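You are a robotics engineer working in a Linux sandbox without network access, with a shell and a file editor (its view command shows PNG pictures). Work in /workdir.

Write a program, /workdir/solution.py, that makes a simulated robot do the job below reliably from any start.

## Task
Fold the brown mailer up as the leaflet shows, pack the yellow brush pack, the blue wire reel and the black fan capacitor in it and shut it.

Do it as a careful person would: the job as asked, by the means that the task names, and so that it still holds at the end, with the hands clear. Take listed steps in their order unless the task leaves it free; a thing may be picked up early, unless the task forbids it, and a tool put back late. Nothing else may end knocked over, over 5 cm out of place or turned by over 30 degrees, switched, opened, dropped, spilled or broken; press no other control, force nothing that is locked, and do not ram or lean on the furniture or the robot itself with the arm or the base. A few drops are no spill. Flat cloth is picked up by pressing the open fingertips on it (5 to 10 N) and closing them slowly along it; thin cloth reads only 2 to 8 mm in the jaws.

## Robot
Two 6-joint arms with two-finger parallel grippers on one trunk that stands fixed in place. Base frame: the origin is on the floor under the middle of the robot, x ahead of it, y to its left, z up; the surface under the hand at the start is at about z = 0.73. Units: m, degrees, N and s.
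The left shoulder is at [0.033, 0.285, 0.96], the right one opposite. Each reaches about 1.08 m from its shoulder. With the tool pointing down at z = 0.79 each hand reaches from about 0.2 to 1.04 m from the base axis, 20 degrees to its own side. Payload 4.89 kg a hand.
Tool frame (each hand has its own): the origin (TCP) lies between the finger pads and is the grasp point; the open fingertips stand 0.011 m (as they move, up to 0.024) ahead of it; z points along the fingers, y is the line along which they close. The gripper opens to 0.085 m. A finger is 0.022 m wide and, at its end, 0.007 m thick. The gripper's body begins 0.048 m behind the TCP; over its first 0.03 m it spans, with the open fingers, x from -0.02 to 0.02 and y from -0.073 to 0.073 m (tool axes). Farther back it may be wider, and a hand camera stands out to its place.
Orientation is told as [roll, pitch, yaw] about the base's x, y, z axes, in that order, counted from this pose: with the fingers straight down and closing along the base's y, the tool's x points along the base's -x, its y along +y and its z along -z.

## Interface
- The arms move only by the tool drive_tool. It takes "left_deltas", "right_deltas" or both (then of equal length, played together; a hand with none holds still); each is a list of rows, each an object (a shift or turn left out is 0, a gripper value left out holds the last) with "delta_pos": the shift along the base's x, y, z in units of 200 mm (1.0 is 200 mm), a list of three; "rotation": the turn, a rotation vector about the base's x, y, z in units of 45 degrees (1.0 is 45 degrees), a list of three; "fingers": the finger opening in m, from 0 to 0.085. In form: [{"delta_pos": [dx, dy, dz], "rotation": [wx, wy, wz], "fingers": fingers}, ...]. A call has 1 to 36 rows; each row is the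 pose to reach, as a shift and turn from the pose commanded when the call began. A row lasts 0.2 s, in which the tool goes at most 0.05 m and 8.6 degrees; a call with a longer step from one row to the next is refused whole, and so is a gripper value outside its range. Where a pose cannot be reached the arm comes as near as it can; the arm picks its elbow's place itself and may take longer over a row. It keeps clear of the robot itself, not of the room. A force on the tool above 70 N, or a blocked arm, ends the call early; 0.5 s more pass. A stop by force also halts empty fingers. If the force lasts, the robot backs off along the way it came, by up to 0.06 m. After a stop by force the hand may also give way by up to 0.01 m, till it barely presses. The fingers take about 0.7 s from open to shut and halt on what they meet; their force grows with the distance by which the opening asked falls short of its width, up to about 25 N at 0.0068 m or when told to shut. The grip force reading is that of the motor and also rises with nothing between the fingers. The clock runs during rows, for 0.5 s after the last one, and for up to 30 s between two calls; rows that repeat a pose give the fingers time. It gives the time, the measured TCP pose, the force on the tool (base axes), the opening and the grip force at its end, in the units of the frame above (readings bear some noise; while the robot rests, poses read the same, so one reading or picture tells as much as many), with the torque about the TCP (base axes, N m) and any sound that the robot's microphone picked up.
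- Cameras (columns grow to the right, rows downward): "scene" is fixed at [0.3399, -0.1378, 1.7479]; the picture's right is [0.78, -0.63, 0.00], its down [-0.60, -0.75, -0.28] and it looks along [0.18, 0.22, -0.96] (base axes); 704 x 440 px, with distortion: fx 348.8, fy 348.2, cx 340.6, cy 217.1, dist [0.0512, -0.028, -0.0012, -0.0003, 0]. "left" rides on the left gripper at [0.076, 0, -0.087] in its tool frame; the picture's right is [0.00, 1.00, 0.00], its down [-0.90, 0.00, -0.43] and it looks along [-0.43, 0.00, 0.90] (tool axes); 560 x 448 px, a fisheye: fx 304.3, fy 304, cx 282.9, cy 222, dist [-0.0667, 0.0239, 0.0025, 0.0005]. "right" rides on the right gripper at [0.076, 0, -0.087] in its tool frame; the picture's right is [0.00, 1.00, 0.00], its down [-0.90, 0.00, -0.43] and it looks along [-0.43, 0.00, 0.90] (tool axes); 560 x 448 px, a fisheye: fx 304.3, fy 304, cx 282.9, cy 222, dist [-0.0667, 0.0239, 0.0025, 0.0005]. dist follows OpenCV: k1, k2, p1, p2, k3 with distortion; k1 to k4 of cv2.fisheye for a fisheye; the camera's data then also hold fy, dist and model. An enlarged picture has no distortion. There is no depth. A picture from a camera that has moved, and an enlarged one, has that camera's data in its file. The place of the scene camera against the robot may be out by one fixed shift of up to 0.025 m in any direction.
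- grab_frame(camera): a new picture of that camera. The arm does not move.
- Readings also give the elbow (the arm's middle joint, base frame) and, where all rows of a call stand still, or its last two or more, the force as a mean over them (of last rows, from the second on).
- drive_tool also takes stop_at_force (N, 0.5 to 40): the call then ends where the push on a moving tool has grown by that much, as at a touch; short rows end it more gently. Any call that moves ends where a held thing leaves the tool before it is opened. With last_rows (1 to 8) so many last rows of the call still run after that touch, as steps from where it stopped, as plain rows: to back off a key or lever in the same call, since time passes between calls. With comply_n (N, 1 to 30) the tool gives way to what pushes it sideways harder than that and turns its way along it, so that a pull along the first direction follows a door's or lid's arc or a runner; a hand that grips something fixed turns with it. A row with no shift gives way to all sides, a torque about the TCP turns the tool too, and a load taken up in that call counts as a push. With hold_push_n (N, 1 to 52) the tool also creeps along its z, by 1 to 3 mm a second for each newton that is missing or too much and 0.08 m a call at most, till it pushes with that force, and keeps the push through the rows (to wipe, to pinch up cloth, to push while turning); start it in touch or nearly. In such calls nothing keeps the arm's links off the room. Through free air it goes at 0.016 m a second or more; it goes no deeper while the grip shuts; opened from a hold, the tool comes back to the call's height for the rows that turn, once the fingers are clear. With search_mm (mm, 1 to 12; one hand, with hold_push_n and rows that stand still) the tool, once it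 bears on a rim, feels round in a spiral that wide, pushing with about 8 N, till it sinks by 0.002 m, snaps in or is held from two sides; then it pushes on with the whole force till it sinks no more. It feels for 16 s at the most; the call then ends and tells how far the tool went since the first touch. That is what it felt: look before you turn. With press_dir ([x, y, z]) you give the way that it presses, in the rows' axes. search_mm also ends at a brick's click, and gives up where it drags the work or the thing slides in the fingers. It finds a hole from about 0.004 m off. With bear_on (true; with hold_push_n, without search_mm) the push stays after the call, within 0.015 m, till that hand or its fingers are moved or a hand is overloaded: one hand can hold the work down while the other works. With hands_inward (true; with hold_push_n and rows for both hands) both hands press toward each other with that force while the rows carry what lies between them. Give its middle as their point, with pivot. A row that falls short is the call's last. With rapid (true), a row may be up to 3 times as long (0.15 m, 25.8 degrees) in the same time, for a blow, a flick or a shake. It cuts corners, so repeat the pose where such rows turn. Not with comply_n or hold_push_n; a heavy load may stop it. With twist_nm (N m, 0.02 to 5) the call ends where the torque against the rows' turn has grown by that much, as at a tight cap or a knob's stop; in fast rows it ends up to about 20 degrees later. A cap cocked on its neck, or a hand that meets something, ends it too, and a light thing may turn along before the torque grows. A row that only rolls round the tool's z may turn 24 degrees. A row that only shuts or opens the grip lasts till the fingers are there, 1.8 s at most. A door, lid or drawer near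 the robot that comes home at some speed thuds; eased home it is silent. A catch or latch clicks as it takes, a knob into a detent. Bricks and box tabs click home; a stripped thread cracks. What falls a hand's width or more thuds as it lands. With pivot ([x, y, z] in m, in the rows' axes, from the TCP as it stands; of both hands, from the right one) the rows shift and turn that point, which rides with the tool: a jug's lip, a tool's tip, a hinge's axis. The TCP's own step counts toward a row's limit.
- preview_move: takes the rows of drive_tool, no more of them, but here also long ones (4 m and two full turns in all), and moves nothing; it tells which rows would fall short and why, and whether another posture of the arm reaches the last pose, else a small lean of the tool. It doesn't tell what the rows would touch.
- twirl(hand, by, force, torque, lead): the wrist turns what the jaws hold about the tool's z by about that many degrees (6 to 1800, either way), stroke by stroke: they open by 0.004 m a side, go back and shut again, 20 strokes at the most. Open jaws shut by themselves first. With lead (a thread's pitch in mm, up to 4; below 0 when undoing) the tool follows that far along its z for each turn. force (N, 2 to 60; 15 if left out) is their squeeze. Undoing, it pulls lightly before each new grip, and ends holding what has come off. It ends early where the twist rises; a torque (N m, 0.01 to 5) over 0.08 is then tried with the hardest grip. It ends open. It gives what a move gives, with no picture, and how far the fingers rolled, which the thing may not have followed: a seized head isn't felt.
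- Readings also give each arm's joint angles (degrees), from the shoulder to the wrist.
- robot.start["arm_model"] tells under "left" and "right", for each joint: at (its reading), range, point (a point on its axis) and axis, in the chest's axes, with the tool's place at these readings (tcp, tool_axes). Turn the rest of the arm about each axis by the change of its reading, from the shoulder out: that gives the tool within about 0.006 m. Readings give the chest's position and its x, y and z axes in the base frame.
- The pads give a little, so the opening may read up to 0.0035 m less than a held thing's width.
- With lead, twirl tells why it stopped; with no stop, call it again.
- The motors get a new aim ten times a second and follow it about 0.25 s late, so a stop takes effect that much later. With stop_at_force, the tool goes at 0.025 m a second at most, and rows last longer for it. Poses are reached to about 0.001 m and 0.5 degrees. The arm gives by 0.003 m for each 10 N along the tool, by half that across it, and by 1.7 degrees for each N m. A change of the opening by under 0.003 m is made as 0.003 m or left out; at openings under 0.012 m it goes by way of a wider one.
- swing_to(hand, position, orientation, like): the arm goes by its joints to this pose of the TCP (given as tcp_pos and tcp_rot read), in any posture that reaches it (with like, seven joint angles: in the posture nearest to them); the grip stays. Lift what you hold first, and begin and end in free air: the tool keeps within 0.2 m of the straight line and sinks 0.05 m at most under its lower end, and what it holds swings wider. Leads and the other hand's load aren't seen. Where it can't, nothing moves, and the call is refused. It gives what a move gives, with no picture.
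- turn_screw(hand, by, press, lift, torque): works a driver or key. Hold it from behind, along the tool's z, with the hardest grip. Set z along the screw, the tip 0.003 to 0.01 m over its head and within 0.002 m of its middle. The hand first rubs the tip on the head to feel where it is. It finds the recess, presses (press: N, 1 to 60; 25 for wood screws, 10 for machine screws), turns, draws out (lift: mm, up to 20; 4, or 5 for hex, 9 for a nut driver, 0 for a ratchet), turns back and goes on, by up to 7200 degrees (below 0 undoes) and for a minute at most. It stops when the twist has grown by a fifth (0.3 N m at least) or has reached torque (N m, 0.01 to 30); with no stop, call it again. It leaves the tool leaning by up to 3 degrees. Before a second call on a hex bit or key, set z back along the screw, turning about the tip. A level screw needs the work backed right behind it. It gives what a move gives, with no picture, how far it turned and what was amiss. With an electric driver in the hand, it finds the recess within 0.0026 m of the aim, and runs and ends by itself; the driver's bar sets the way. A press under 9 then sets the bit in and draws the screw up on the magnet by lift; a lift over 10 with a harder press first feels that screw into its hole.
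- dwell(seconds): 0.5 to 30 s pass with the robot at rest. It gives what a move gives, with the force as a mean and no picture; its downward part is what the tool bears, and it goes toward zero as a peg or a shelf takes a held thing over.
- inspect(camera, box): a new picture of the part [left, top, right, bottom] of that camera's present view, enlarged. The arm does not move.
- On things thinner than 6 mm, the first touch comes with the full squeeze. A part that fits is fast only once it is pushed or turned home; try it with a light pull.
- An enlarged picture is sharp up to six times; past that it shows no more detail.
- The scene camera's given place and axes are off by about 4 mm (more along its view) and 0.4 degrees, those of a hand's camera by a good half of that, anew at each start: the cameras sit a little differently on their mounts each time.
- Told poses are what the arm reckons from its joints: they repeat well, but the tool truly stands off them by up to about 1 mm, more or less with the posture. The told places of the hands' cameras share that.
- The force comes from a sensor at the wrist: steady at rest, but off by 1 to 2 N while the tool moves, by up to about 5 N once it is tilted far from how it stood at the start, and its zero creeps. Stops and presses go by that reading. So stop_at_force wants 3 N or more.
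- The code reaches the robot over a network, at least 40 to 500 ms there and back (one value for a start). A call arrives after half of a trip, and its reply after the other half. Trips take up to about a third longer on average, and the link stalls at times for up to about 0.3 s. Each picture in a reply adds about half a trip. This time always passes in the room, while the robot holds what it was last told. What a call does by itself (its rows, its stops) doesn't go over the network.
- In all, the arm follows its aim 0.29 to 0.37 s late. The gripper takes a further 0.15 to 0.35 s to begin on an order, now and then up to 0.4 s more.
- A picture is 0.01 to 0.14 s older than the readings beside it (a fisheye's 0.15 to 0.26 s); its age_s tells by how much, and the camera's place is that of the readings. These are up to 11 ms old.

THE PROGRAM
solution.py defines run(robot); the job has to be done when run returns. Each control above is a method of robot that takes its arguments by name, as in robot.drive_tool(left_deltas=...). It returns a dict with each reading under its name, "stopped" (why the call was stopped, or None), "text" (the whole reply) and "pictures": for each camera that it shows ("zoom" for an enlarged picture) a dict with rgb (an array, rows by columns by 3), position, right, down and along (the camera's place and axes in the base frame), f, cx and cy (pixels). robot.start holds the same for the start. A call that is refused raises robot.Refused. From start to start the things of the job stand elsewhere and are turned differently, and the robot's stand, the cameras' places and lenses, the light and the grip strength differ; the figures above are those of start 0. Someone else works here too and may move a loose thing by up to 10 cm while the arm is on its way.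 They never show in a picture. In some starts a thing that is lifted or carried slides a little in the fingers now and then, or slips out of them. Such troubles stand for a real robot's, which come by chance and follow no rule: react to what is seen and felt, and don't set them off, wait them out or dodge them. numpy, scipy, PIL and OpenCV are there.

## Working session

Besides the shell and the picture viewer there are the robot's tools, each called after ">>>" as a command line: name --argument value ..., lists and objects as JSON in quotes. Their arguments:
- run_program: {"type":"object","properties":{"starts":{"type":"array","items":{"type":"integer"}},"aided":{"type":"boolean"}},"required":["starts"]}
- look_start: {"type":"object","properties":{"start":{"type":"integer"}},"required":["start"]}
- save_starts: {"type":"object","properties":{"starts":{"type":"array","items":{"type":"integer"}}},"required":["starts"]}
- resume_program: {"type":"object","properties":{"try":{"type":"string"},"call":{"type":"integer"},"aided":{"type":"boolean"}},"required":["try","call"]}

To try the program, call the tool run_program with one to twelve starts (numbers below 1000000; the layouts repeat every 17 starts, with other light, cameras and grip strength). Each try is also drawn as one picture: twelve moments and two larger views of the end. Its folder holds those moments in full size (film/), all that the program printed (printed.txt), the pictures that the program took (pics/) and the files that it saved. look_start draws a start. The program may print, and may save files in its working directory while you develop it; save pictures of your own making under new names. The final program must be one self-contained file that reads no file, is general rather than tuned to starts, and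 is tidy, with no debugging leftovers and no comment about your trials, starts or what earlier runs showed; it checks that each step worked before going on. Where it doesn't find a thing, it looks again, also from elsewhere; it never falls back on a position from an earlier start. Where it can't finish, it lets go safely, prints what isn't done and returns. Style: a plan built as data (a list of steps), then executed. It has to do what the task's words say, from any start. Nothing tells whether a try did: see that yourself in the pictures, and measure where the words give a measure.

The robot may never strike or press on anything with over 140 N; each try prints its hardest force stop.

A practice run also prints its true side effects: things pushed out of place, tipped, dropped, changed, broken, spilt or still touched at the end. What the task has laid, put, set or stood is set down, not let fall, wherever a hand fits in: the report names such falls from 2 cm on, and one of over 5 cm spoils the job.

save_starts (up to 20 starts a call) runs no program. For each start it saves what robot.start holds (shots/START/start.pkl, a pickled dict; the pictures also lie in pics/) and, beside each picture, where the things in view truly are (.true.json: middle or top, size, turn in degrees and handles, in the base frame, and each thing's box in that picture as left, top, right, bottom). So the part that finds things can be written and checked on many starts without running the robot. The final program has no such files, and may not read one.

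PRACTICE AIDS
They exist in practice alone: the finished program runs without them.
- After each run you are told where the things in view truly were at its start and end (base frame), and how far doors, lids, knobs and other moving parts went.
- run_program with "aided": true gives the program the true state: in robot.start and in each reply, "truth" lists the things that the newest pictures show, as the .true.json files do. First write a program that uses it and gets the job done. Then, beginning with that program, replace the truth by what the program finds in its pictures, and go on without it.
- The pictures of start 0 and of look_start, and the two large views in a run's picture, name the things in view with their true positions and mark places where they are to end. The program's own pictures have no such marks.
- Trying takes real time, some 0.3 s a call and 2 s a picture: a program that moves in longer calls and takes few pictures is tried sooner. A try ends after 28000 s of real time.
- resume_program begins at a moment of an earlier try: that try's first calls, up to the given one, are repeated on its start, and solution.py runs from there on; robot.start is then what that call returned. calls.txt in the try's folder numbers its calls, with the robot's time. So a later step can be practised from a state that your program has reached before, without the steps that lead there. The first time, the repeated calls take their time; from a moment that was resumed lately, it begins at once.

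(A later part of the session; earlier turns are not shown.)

View /workdir/m1.png

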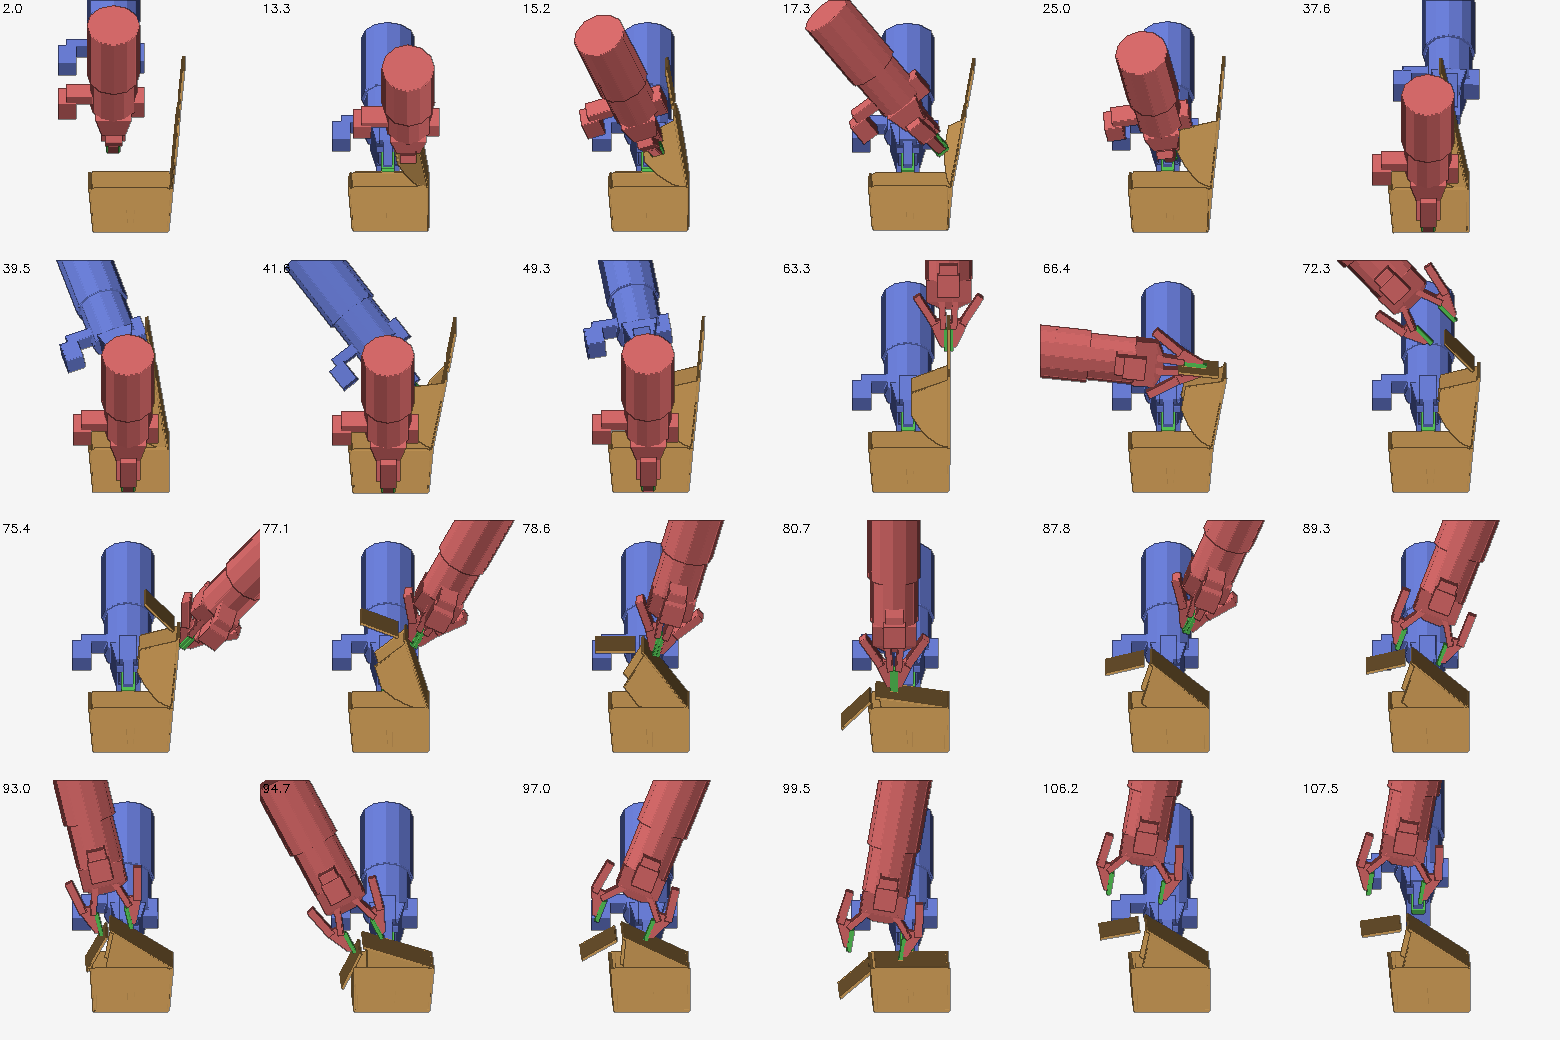

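```bash
cd /workdir && ls && ls src ex rep && cat mk.sh && cat src/a_motion.py
```

```text
ex
geom.py
lib.py
m1.png
m2.png
mk.sh
pics
rep
runs
shots
show_truth.py
solution.py
src
start0
table.py
vis.py
ex:
e1.py
e10.py
e2.py
e3.py
e4.py
e5.py
e6.py
e7.py
e8.py
e9.py

rep:
h.py
ik.py
mock.py
t1.py
t2.py
t3.py
t4.py
t5.py
t6.py
t7.py

src:
a_motion.py
c_fold.py
dev.py
#!/bin/bash
cd /workdir; cat src/a_motion.py src/c_fold.py src/dev.py "$@" > solution.py
import re
import numpy as np
import cv2
from collections import namedtuple
from scipy.spatial.transform import Rotation

# Lengths are in mm and angles in degrees, except in what is sent to or read from the robot.
# Mailer frame: origin on the table under the middle of the base panel, u to the right along the
# long side, v toward the lid, z up.

LEFT, RIGHT = -1, 1
HAND = {LEFT: 'left', RIGHT: 'right'}
LOST = 'held thing left'
UP = np.array([0.0, 0.0, 1.0])


class Trouble(Exception):
    """A step did not come out as it should."""


def sin(a):
    return np.sin(np.radians(a))


def cos(a):
    return np.cos(np.radians(a))


def vec(*x):
    return np.array(x, float)


def unit(x):
    return np.asarray(x, float) / np.linalg.norm(x)


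def turn(rotation_vector):
    return Rotation.from_rotvec(np.radians(rotation_vector)).as_matrix()


def turn_between(a, b):
    return np.degrees(Rotation.from_matrix(b @ a.T).as_rotvec())


def ramp(x, xs, ys):
    return float(np.interp(x, xs, ys))


def span(a, b, step):
    """From a to b, both included, in even steps no longer than step."""
    return np.linspace(a, b, int(np.ceil(abs(b - a) / step)) + 1)


# ---------------------------------------------------------------------------------------------
# Tool poses and arm motion
# ---------------------------------------------------------------------------------------------

Pose = namedtuple('Pose', 'p R w')          # TCP, tool axes as columns, finger opening
TOOL_DOWN_BASE = np.diag([-1.0, 1.0, -1.0])
TOOL_DOWN = turn([0, 0, 90]) @ TOOL_DOWN_BASE
PAD_HALF_WIDTH, PAD_THICKNESS = 11.0, 6.0


def tip_ahead(opening):
    """How far the fingertips stand ahead of the TCP."""
    return np.sqrt(57.0 ** 2 - (opening / 2 - 5.15) ** 2) - 32.0


def tool(at, yaw=0.0, lean=(0.0, 0.0), w=0.0, part=(0.0, 0.0, 0.0)):
    """The pose that puts a part of the fingers (tool axes, from between their tips) at a point.

    At yaw 0 the fingers close along u and the camera is on the front side; lean tilts the
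    hand's body toward u and v."""
    R = turn([-lean[1], lean[0], 0]) @ turn([0, 0, yaw]) @ TOOL_DOWN
    return Pose(np.asarray(at, float) - R @ (np.asarray(part, float) + tip_ahead(w) * UP), R, w)


def shifted(pose, by):
    return pose._replace(p=pose.p + np.asarray(by, float))


def mirrored(pose, side):
    """A pose written for the right of the mailer, as it is on the given side."""
    if side == RIGHT:
        return pose
    flip = np.diag([-1.0, 1.0, 1.0])
    return Pose(flip @ pose.p, flip @ pose.R @ np.diag([1.0, -1.0, 1.0]), pose.w)


class Frame:
    """A level frame on the table."""

    def __init__(self, x, y, z, yaw):
        self.origin, self.yaw, self.R = vec(x, y, z), yaw, turn([0, 0, yaw])

    def to_base(self, points):
        return np.asarray(points, float) @ self.R.T + self.origin

    def from_base(self, points):
        return (np.asarray(points, float) - self.origin) @ self.R

    def place(self, pose):
        return Pose(self.to_base(pose.p), self.R @ pose.R, pose.w)


class Arms:
    """Drives both hands through poses given in the base frame."""

    def __init__(self, robot):
        self.robot, self.reply = robot, robot.start
        self.aim = {side: self.pose(side) for side in HAND}
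        self.heard, self.carrying = '', False

    def reading(self, side, name):
        return np.asarray(self.reply[f'{HAND[side]}_{name}'], float)

    def opening(self, side):
        return 1000 * float(self.reading(side, 'gripper_width'))

    def pose(self, side):
        R = Rotation.from_euler('xyz', self.reading(side, 'tcp_rot'), degrees=True).as_matrix()
        opening = float(np.clip(self.opening(side), 0, 85))
        return Pose(1000 * self.reading(side, 'tcp_pos'), R @ TOOL_DOWN_BASE, opening)

    def force(self, side):
        return self.reading(side, 'contact_force')

    def _rows(self, start, poses, step, swing):
        rows = []
        for goal in poses:
            rotation = turn_between(start.R, goal.R)
            n = max(1, int(np.ceil(max(np.linalg.norm(goal.p - start.p) / step,
                                       np.linalg.norm(rotation) / swing) - 1e-6)))
            rows += [Pose(start.p + (goal.p - start.p) * k / n, turn(rotation * k / n) @ start.R,
                          start.w + (goal.w - start.w) * k / n) for k in range(1, n + 1)]
            start = goal
        return rows

    def move(self, paths, step=45.0, swing=8.4, **options):
        """Plays {side: [pose, ...]}, at most step mm and swing degrees a row.

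        Gives why the robot stopped or fell short, or None."""
        rows = {side: self._rows(self.aim[side], poses, step, swing) for side, poses in paths.items()}
        count = max(map(len, rows.values()))
        rows = {side: (r + r[-1:] * count)[:count] for side, r in rows.items()}
        for first in range(0, count, 36):
            batch = {side: r[first:first + 36] for side, r in rows.items()}
            deltas = {f'{HAND[side]}_deltas': [
                {'delta_pos': ((pose.p - self.aim[side].p) / 200).tolist(),
                 'rotation': (turn_between(self.aim[side].R, pose.R) / 45).tolist(),
                 'fingers': float(np.clip(pose.w, 0, 85)) / 1000} for pose in poses]
                for side, poses in batch.items()}
            self.reply = self.robot.drive_tool(**deltas, **options)
            text, stopped = self.reply['text'], self.reply['stopped']
            self.heard += text
            short = [side for side in batch if f'{HAND[side]} hand out of reach' in text]
            self.aim.update({side: poses[-1] for side, poses in batch.items()})
            meant = dict(self.aim)
            for side in HAND if stopped else short:
                self.aim[side] = self.pose(side)._replace(w=meant[side].w)
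            if stopped and LOST in stopped and not self.carrying:
                done = first + int(re.search(r'row (\d+)', stopped).group(1))
                rest = {side: rows[side][min(done, count - 1):] if side in rows else [meant[side]] for side in HAND}
                return self.move(rest, step, swing, **options)
            if stopped or short:
                return stopped or 'the pose is out of reach'
        return None

    def shift(self, side, by, **options):
        return self.move({side: [shifted(self.aim[side], by)]}, **options)

    def grip(self, side, opening):
        self.move({side: [self.aim[side]._replace(w=opening)]})

    def wait(self, seconds):
        self.reply = self.robot.dwell(seconds=seconds)

    def press(self, side, direction, force, stiffness, gap, limit, rest=None):
        """Closes a gap and leans on what is there with a force; gives how far the aim went."""
        rest = self.force(side) if rest is None else rest
        gone = 0.0
        for attempt in range(8):
            felt = -(self.force(side) - rest) @ direction
            if abs(felt - force) < max(1.2, 0.12 * force):
                return gone
            advance = (force - felt) / stiffness + (gap if attempt == 0 else 1.0 if felt < 0.5 else 0.0)
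            advance = min(advance, limit - gone)
            self.move({side: [shifted(self.aim[side], advance * direction)] * 2}, step=8)
            gone += advance
        raise Trouble(f'the {HAND[side]} hand met {felt:.1f} N where it should meet {force:.1f} N')

    def bear_down(self, side, force, gap, sideways):
        """Presses down with a force, and sideways on the work with no more than the push asked."""
        rest = self.force(side)
        self.press(side, -UP, force, 3.2, gap, gap + force / 3.2 + 8)
        for _ in range(3):
            excess = (self.force(side) - rest + sideways) * vec(1, 1, 0)
            if np.linalg.norm(excess) < 1.5:
                break
            self.move({side: [shifted(self.aim[side], excess / 3.5)] * 2})
```

```bash
cd /workdir && cat src/c_fold.py && cat src/dev.py
```

```text
# ---------------------------------------------------------------------------------------------
# Folding
# ---------------------------------------------------------------------------------------------

class Folder:
    def __init__(self, arms, eyes):
        self.arms, self.eyes = arms, eyes

    @property
    def frame(self):
        return self.eyes.frame

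    def go(self, hand, poses, side=RIGHT, **options):
        stopped = self.arms.move({hand: [self.frame.place(mirrored(p, side)) for p in poses]}, **options)
        if stopped:
            raise Trouble(f'the {HAND[hand]} hand was stopped: {stopped}')

    def both(self, worker, holder, side=RIGHT, **options):
        paths = {side: worker, -side: holder}
        stopped = self.arms.move({h: [self.frame.place(mirrored(p, side)) for p in poses] for h, poses in paths.items() if poses}, **options)
        if stopped:
            raise Trouble(f'a hand was stopped: {stopped}')

    def here(self, hand, side=RIGHT):
        aim = self.arms.aim[hand]
        return mirrored(Pose(self.frame.from_base(aim.p), self.frame.R.T @ aim.R, aim.w), side)

    def hold(self, hand, force=30.0, sideways=(0, 0, 0), gap=6.0):
        self.arms.bear_down(hand, force, gap, self.frame.R @ vec(*sideways))

    def tip_blank(self, edge):
        """Presses the overhanging front wall down, so that the lid's end rises for a finger."""
        lever = 118 + edge
        def press(a, up=0.0):
            return tool((-20, edge - lever * cos(a), 3 - lever * sin(a) + up), 0, (0, 0), 85, (-9.5, 0, 0))
        self.both([self.fork(7.5, 150, 70), self.fork(7.5, 150)], [press(0, 60), press(0, 5)])
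        self.go(LEFT, [press(a, -1.2) for a in span(0, 20, 4)] + [press(20, -1.2)])
        log(self, 'seesaw')
        self.go(RIGHT, [self.fork(7.5)], step=25)
        self.go(LEFT, [press(a) for a in span(20, 0, 3)] + [press(0, 25)])
        log(self, 'on fork')

    @staticmethod
    def fork(a, u=68, up=0.0):
        out = vec(0, sin(a), -cos(a))
        lean = ramp(a, [7, 50, 90, 130], [62, 55, 35, 25]), ramp(a, [20, 60, 90, 115], [0, 16, 12, 0])
        return touching(vec(u, 64 + 222 * cos(a), 1.5 + 222 * sin(a) + up) + 1.5 * out, out, ramp(a, [7, 90], [-90, 0]), lean)

    def back_wall(self):
        hold = tool((-30, 5, 18), 0, (0, 0), 85)
        self.go(LEFT, [shifted(hold, 12 * UP), hold])
        self.hold(LEFT, 25, gap=15)
        log(self, 'held')
        self.go(RIGHT, [self.fork(a) for a in span(7.5, 70, 6)])
        log(self, 'push70')
        self.go(RIGHT, [self.fork(a) for a in span(70, 18, 8)])
        log(self, 'back')
        hold = tool((-172, -8, 11), -90, (-25, 0), 85)
        self.go(LEFT, [shifted(self.here(LEFT), 30 * UP), shifted(hold, 25 * UP), hold])
        self.hold(LEFT, 22)
        for a0, a1 in ((18, 95), (95, 149)):
            self.go(RIGHT, [self.fork(a) for a in span(a0, a1, 7)])
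            log(self, f'push{a1}')
        self.arms.wait(5)
        self.go(RIGHT, [self.fork(a) for a in span(149, 75, 8)] + [self.fork(75, 150)])
        log(self, 'free')

    def front_wall(self):
        def under(a, r):
            w = ramp(a, [40, 110], [85, 30])
            return tool(vec(76, -64 - r * cos(a) - 1.5 * sin(a), 1.5 + r * sin(a) - 1.5 * cos(a)), 90, (0, -ramp(a, [50, 90], [35, 28])), w, (0, w / 2, 0))
        hold = tool((-75, 24, 9), 0, (0, -5), 85)
        self.both([tool((190, 0, 220), 90, (0, 0), 85), tool((120, -80, 140), 90, (0, -15), 85), under(25, 105), under(-18, 92), under(-22, 64)],
                  [shifted(self.here(LEFT), 40 * UP), tool((-170, -40, 60), 0, (0, -5), 85), tool((-75, -10, 60), 0, (0, -5), 85), hold])
        self.hold(LEFT, 35)
        log(self, 'held')
        for a0, a1 in ((-22, 30), (30, 143)):
            self.go(RIGHT, [under(a, ramp(a, [20, 80], [63, 56])) for a in span(a0, a1, 9)])
            log(self, f'push{a1}')
        self.arms.wait(5)
        self.go(RIGHT, [under(a, 58) for a in span(143, 70, 12)] + [shifted(under(70, 58), 90 * UP)])
        log(self, 'free')

    def ears(self, side):
        def front(a, top=False):
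            along, out = vec(cos(a), sin(a), 0), vec(sin(a), -cos(a), 0)
            lean = (ramp(a, [0, 60, 110, 150], [0, 33, 30, 10]), ramp(a, [-35, 20, 110, 150], [-4, -10, 0, 14]))
            return touching(vec(99.8, -66.5, ramp(a, [100, 150], [20, 15])) + 43 * along + 1.5 * out, out, 0, lean)
        def back(a):
            along, out = vec(cos(a), -sin(a), 0), vec(sin(a), cos(a), 0)
            lean = (ramp(a, [0, 70, 110, 150], [36, 38, 25, 5]), ramp(a, [0, 40, 100, 150], [32, 22, -18, -33]))
            return touching(vec(99.8, 66.5, ramp(a, [100, 150], [20, 15])) + 47 * along + 1.5 * out, out, 90, lean)
        hold = tool((-150, -12, 9), 0, (0, 0), 85) if side == RIGHT else tool((-152, -8, 9), -90, (0, 0), 85)
        self.go(-side, [shifted(self.here(-side, side), 100 * UP), shifted(hold, (-20, -10, 100)), hold], side)
        self.hold(-side, 30)
        self.go(side, [shifted(self.here(side, side), 100 * UP), tool((250, -20, 120), 45, (15, 0)), shifted(back(-25), (70, -10, 40)), shifted(back(-25), (30, 0, 0)), back(-25)], side)
        for name, ear in (('back', back), ('front', front)):
            if name == 'front':
                self.go(side, [tool((175, 10, 45), 60, (20, 5)), tool((195, -45, 35), 20, (0, 0)), shifted(ear(-40), (55, 0, 10)), ear(-40)], side)
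            self.go(side, [ear(a) for a in span(-25 if name == 'back' else -40, EAR, 10)], side)
            log(self, name + ' ear over')
            self.arms.wait(5)
            self.go(side, [ear(a) for a in span(EAR, 70 if name == 'back' else 100, 12)], side)
            log(self, name + ' ear free')
        self.go(side, [shifted(ear(100), (35, -5, 65)), shifted(ear(100), (90, -20, 90))], side)

    def outer_wall(self, side):
        pivot = vec(0, 64, 0)
        def pinch(tilt, w, up=0.0):
            pose, R = tool((-40, -64, 40 + up), -90, (0, 0), w), turn([-tilt, 0, 0])
            return Pose(pivot + R @ (pose.p - pivot), R @ pose.R, w)
        def fork(u, v, z, lean, w=85):
            return tool((u, v, z), 0, (lean, 0), w, (0, -w / 2, 0))
        def raising(a):
            r = ramp(a, [8, 60], [128, 122])
            return fork(103.3 + r * cos(a) + 1.5 * sin(a), ramp(a, [20, 80], [-40, -5]), 1.5 + r * sin(a), ramp(a, [15, 90], [50, 30]), ramp(a, [40, 80], [85, 55]))
        self.both([shifted(self.here(side, side), 70 * UP), fork(275, -40, 110, 50), fork(275, -40, 17, 50)],
                  [shifted(self.here(-side, side), 100 * UP), shifted(pinch(0, 50, 70), (0, -10, 0)), shifted(pinch(0, 50), (0, -5, 0))], side)
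        self.go(-side, [pinch(0, 0)] * 4, side)
        log(self, 'pinched')
        self.go(-side, [pinch(t, 0) for t in span(0, 20, 4)], side)
        log(self, 'tilted')
        self.go(side, [raising(7)], side, step=25)
        self.go(-side, [pinch(t, 0) for t in span(20, 0, 4)], side)
        self.arms.press(-side, -UP, 12, 3.2, 0, 10)
        log(self, 'on fork')
        self.go(side, [raising(a) for a in span(7, 50, 6)], side)
        log(self, 'raise50')
        self.go(side, [raising(a) for a in span(50, 97, 6)], side)
        log(self, 'up')
        self.go(side, [raising(a) for a in span(90, 40, 8)] + [fork(250, -20, 90, 50), fork(260, -20, 160, 40)], side)
        self.go(-side, [pinch(0, 0), pinch(0, 40), pinch(0, 40), pinch(0, 40), pinch(0, 40, 90)], side)
        log(self, 'free')

    def hold_back_wall(self, side, leaning=24.0):
        """Draws the back wall upright by the top of the ear across the box from the worker."""
        def on_ear(d, up=0.0):
            at = vec(-100, 64 + 69.2 * sin(d) - 26 * cos(d), 1.5 + 69.2 * cos(d) + 26 * sin(d) + up)
            return touching(at, UP, -90, (0, -30))
        self.go(-side, [shifted(self.here(-side, side), 40 * UP), shifted(on_ear(leaning, 60), (0, -30, 0)), on_ear(leaning, 25)] + [on_ear(leaning, 4)] * 3, side)
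        rest = self.arms.force(-side)
        sunk = self.arms.press(-side, -UP, 4.5, 2.0, 4, 12, rest) - 4
        log(self, f'on ear {sunk:.1f}')
        self.go(-side, [on_ear(d, -sunk - 1.5 * (leaning - d) / leaning) for d in span(leaning, 3.5, 4)], side)
        log(self, 'drawn')
        self.arms.press(-side, -UP, 12, 3.2, 0, 10, rest)
        log(self, 'held')

    def inner_wall(self, side):
        def fork(u, v, z, lean, w=85):
            return tool((u, v, z), 0, (lean, 0), w, (0, -w / 2, 0))
        def rolling(g):
            half = (180 - g) / 2
            w = 2 * 36 * sin(half) + 9.6 * cos(half)
            return fork(104.8, 0, 76 - 36 - 4 * sin(half), half, w)
        def pushing(a, g):
            apex = vec(103.3 + 74 * cos(a), 0, 1.5 + 74 * sin(a))
            at = apex + 38 * vec(cos(a + g), 0, sin(a + g)) + 3 * vec(sin(a + g), 0, -cos(a + g))
            return tool(at, 0, (48, 0), 58, (0, 29, 0))
        self.go(side, [fork(270, -10, 120, 45, 58), shifted(pushing(45, 15), (50, 0, 0))]
                + [pushing(a, ramp(a, [45, 90], [15, 40])) for a in span(45, 90, 7)] + [pushing(90, g) for g in span(40, 85, 8)], side)
        log(self, 'pushed')
        self.go(side, [rolling(g) for g in span(90, 150, 6)] + [rolling(150)] * 2, side)
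        log(self, 'roll150')
        self.go(side, [fork(105.5, 0, z, ramp(z, [11, 39], [0, 15]), ramp(z, [11, 39], [38, 29])) for z in span(39, 11, 6)], side)
        self.go(side, [fork(105, 0, 11, 0, w) for w in (30, 30, 24, 24, 18, 18, 12, 12)] + [fork(105, 0, 11, 0, 10)._replace(w=0)] * 3, side)
        log(self, 'squeezed ' + where(self, side))
        loose = fork(105, 0, 11, 0, 10)._replace(w=26)
        self.go(side, [loose] * 4 + [shifted(loose, 90 * UP)], side)
        log(self, 'done')

    def seat_wall(self, side):
        on_top = tool((98, -10, 83), 0)
        self.go(side, [shifted(on_top, 15 * UP)] * 3 + [on_top] * 3, side)
        rest = self.arms.force(side)
        for force in (8, 16, 26):
            self.arms.press(side, -UP, force, 3.0, 5 * (force < 10), 20, rest)
            log(self, f'seat {force} ' + where(self, side))

    def hold_side_wall(self, side, force=36.0):
        """One fingertip on the top of this side's wall, clear of where the lid comes down."""
        on_top = tool((101.5, -6, 76), 0, (42, 0), 85, (0, 42.5, 0))
        self.go(side, [shifted(on_top, (50, -15, 60)), shifted(on_top, (5, 0, 15))] + [shifted(on_top, 4 * UP)] * 3, side)
        self.hold(side, force, gap=4)

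    def leave_side_wall(self, side):
        pose = self.here(side, side)
        self.go(side, [shifted(pose, (0, 0, 14)), shifted(pose, (20, 0, 30)), shifted(pose, (90, -15, 70))], side)

    def wing(self, side):
        def behind(a):
            along, out = vec(cos(a), -sin(a), 0), vec(sin(a), cos(a), 0)
            give = ramp(a, [-30, 0, 40, 90, 130, 160], [0, 0, -12, -4, 10, 17])
            lean = ramp(a, [0, 45, 90, 130, 160], [55, 55, 45, 30, 15]), ramp(a, [0, 45, 90, 130, 160], [12, 0, -15, -32, -38])
            return touching(vec(92.2, 64 + give, 142) + 51 * along + 1.5 * out, out, 0, lean)
        self.go(side, [shifted(behind(-25), (70, -70, 10)), shifted(behind(-25), (40, 0, 0)), behind(-25)], side)
        for a0, a1 in ((-25, 45), (45, 100), (100, WING)):
            self.go(side, [behind(a) for a in span(a0, a1, 10)], side)
            log(self, f'wing {a1}')
        self.arms.wait(5)
        self.go(side, [behind(a) for a in span(WING, 75, 12)] + [shifted(behind(75), (70, -20, 0))], side)
        log(self, 'wing free')

    def tuck(self, side):
        def pinch(a, w, out=0.0):
            return tool(vec(0, 64 + ramp(a, [0, 60], [0, 30]), ramp(a, [0, 30, 60], [198.5, 198, 195.5])) + (34 + out) * vec(0, -sin(a), cos(a)), 90, (0, -a), w)
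        self.go(side, [tool((200, -20, 290), 45, (15, 0), 70), pinch(0, 70, 60), pinch(0, 70)], side)
        self.go(side, [pinch(0, w) for w in (50, 30, 10, 0, 0, 0)], side)
        log(self, 'tuck pinched')
        self.go(side, [pinch(a, 0) for a in span(0, TUCK, 7)], side)
        log(self, 'tuck over')
        self.arms.wait(3)
        self.go(side, [pinch(a, 0) for a in span(TUCK, 44, 8)] + [pinch(44, 50)] * 4 + [pinch(44, 50, 60)], side)
        log(self, 'tuck free')

    def shut_lid(self, side):
        def lid(a, r):
            return vec(0, 64, 74.6) + r * vec(0, -cos(a), sin(a)) + 1.5 * vec(0, sin(a), cos(a))
        def pushing(a):
            return touching(lid(a, 100), vec(0, sin(a), cos(a)), 90, (ramp(a, [30, 90], [10, 35]), ramp(a, [20, 90], [0, 36])))
        def vee(a, t, up=0.0):
            back = lid(a, 124.3 - 40)
            front = lid(a, 124.3) - 1.5 * vec(0, sin(a), cos(a)) + 38 * vec(0, -cos(a - t), sin(a - t)) + 1.5 * vec(0, sin(a - t), cos(a - t))
            lean = np.degrees(np.arctan2(front[2] - back[2], back[1] - front[1]))
            return tool((back + front) / 2 + up * UP, 90, (0, lean), np.linalg.norm(back - front))
        self.go(side, [tool((60, -40, 310), 90, (10, -10)), tool((60, 100, 300), 90, (25, 20)), shifted(pushing(100), (0, 10, 20)), pushing(100)], side)
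        log(self, 'behind lid')
        for a0, a1 in ((100, 70), (70, 50), (50, 8)):
            self.go(side, [pushing(a) for a in span(a0, a1, 6)], side)
            log(self, f'lid {a1}')
        self.arms.wait(5)
        self.go(side, [pushing(a) for a in span(8, 62, 9)] + [shifted(pushing(62), 30 * UP)], side)
        log(self, 'lid free')
        self.go(side, [vee(48, 55, 50), vee(48, 55)], side)
        log(self, 'vee')
        self.go(side, [vee(48 - (t - 55) / 7, t) for t in span(55, 112, 5)] + [vee(40, 112)] * 3, side)
        log(self, 'vee shut')
        self.go(side, [vee(a, 112) for a in span(40, 25, 3)], side)
        log(self, 'entered')
        last = vee(25, 112)
        lean = np.degrees(np.arcsin(-last.R[1, 2]))
        def pressing(a, w, lean):
            return tool(lid(a, 84.3), 90, (0, lean), w, (0, -w / 2, 0))
        self.go(side, [pressing(25, last.w + (85 - last.w) * k, lean * (1 - k) + 22 * k) for k in span(0, 1, 0.125)], side)
        log(self, 'let go')
        self.go(side, [pressing(a, 85, ramp(a, [0, 25], [10, 22])) for a in span(25, 0, 3)], side)
        log(self, 'down')
        self.arms.wait(5)
        self.go(side, [shifted(pressing(0, 85, 10), z * UP) for z in (5, 10, 20, 40, 100)], side)
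        log(self, 'shut')

    def drag(self, goal, gain):
        tips = {side: mirrored(tool((135, 0, 9), 90), side) for side in HAND}
        start = self.frame
        self.arms.move({h: [start.place(shifted(tips[h], 60 * UP)), start.place(tips[h])] for h in HAND})
        for h in HAND:
            self.arms.press(h, -UP, 12, 3.2, 6, 20)
        tips = {h: self.here(h) for h in HAND}
        shift, swing = gain * (goal.origin - start.origin), gain * (goal.yaw - start.yaw)
        way = [Frame(*(start.origin + t * shift), start.yaw + t * swing) for t in np.linspace(0, 1, int(max(np.linalg.norm(shift) / 15, abs(swing) / 5)) + 2)]
        self.arms.move({h: [f.place(tips[h]) for f in way + way[-1:]] + [way[-1].place(shifted(tips[h], z * UP)) for z in (5, 15, 60)] for h in HAND})
        log(self, f'dragged {shift} {swing:.1f}')

    def bring(self, goal):
        for stroke in range(6):
            if abs(goal.origin[0] - self.frame.origin[0]) < 4 and abs(goal.origin[1] - self.frame.origin[1]) < 12 and abs(goal.yaw - self.frame.yaw) < 1.5:
                return
            self.drag(goal, 1.2 if stroke == 0 else 1.5)
            self.eyes.locate()

EAR, WING, TUCK = 156, 164, 84

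def touching(at, out, yaw, lean):
    """Shut fingers whose tip just touches a face with the outward normal given."""
    n = tool(at, yaw, lean).R.T @ out
    return tool(at, yaw, lean, 0, (-PAD_HALF_WIDTH * np.clip(5 * n[0], -1, 1), -PAD_THICKNESS * np.clip(5 * n[1], -1, 1), 0))

np.set_printoptions(precision=1, suppress=True, linewidth=200)
SH={'front wall':'F','back wall':'B','lid':'lid','tuck flap':'tuck','left front ear':'lfe','right front ear':'rfe','left back ear':'lbe','right back ear':'rbe','left outer wall':'lo','left wall top':'lt','left inner wall':'li','right outer wall':'ro','right wall top':'rt','right inner wall':'ri','left lid wing':'lw','right lid wing':'rw'}
def truth(arms): return {t['name']:t for t in arms.reply.get('truth',[])}
def log(job,tag=''):
    arms=job.arms; t=truth(arms); m=t.get('brown mailer',{})
    s=' '.join(f"{v}={t['brown mailer '+k]['now']:.0f}" for k,v in SH.items() if 'brown mailer '+k in t and abs(t['brown mailer '+k]['now'])>0.5)
    for k,n,sg in(('front wall','front ear',-1),('back wall','back ear',1)):
        c=[job.frame.from_base(1000*np.array(v['centre']))[1]-job.frame.from_base(1000*np.array(m['centre']))[1] for q,v in t.items() if q.endswith(n) and 'centre' in v and 'centre' in m and v['now']>80]
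        if 'brown mailer '+k not in t and c: s+=f" {k[0].upper()}~{90-(sg*np.mean(c)-34.7)/0.63:.0f}"
    F=' '.join(f"{'LR'[h>0]}{job.frame.R.T@arms.force(h)}" for h in HAND).replace('  ',' ').replace('[ ','[')
    e=[f"{'LR'[h>0]}err{job.frame.R.T@(arms.pose(h).p-arms.aim[h].p)}" for h in HAND if np.linalg.norm(arms.pose(h).p-arms.aim[h].p)>1.5+0.45*np.linalg.norm(arms.force(h))]
    print(f"{arms.reply['clock']:.0f} {tag}: {s} | {' '.join(str(int(round(x*1000))) for x in m.get('centre',[]))} {m.get('yaw')} t{m.get('tilt')} {F}",*e)
    extra={l.strip() for l in arms.heard.replace('clock:','\nclock:').split('\n') if l.strip() and not l.startswith(('left_','right_','clock','chest','right joints','left joints'))}
    extra|=set(re.findall(r'[^\n]{0,40}(?:click|sound|thud|heard)[^\n]{0,60}',arms.heard))
    if extra: print('    !',' / '.join(extra)[:400])
    arms.heard=''
    if type(arms.robot).__name__=='Mock': print('      ',arms.robot.report()); arms.robot.snap(); arms.robot.marks.append((tag,len(arms.robot.poses)))
class TrueEyes:
    def __init__(s,arms): s.arms=arms; s.err=vec(0,0,0)
    def locate(s):
        t=truth(s.arms)
        if 'brown mailer' not in t: print('no truth'); return
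        m=t['brown mailer']; yaw=m['yaw']
        A=[np.degrees(np.arctan2(*(k*np.array(t['brown mailer '+n]['axis'])[1::-1]))) for n,k in(('front wall',-1),('back wall',1)) if 'axis' in t.get('brown mailer '+n,{})]
        V=[np.array(t['brown mailer '+n]['pivot']) for n in('left outer wall','right outer wall') if 'pivot' in t.get('brown mailer '+n,{})]
        if len(V)==2: d=V[1]-V[0]; A.append(np.degrees(np.arctan2(d[1],d[0])))
        yaw=np.mean([yaw]+A)
        s.frame=Frame(m['centre'][0]*1000+s.err[0],m['centre'][1]*1000+s.err[1],729.4,yaw+s.err[2])
def snapshot(job,name,cam='scene',half=130):
    from PIL import Image
    r=job.arms.robot
    if type(r).__name__=='Mock': return
    if cam=='scene':
        p=r.start['pictures']['scene'] if 'scene' in r.start.get('pictures',{}) else r.grab_frame(camera='scene')['pictures']['scene']
        d=job.frame.to_base(vec(0,0,60))/1000-p['position']; x,y=p['f']*np.array([d@p['right'],d@p['down']])/(d@p['along'])+[p['cx'],p['cy']]
        im=r.inspect(camera='scene',box=[int(x-half),int(y-half*.625),int(x+half),int(y+half*.625)])['pictures']['zoom']['rgb']
    else: im=r.grab_frame(camera=cam)['pictures'][cam]['rgb']
    Image.fromarray(im).save(name+'.png')
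def begin(robot):
    arms=Arms(robot); eyes=TrueEyes(arms)
    arms.move({LEFT:[Pose(vec(450,450,1000),TOOL_DOWN_BASE,85)],RIGHT:[Pose(vec(450,-400,1000),TOOL_DOWN_BASE,0)]})
    arms.reply={**arms.reply,**robot.grab_frame(camera='scene')}
    eyes.locate(); return Folder(arms,eyes)
def resume(robot,shut={}):
    """after a resume: the aim is the pose plus what the force bends"""
    arms=Arms(robot); eyes=TrueEyes(arms); eyes.locate()
    for h in HAND:
        a=arms.aim[h]; F=arms.force(h)
        if np.linalg.norm(F)>5: a=shifted(a,-F/3.2*vec(0.5,0.5,1))
        arms.aim[h]=a._replace(w=0 if a.w<2 else 85 if a.w>83 else a.w)
    return Folder(arms,eyes)
EDGES=[(569, 61, 392), (683, 56, 556), (474, 119, 344), (552, 105, 400), (530, 81, 352), (611, -4, 496), (591, 105, 436), (696, -85, 464), (588, 27, 412), (672, 56, 496), (639, 30, 460), (701, -71, 552), (596, -42, 388), (702, 20, 512), (655, 59, 512), (581, 77, 348), (696, 23, 508)]
def table_edge(f): return min(EDGES,key=lambda e:np.hypot(e[0]-f.origin[0],e[1]-f.origin[1]))[2]

def where(J,h):
    p=J.arms.pose(h); q=J.frame.from_base(p.p+p.R[:,2]*tip_ahead(p.w)); return f'tip{q} w{p.w:.1f}'
```

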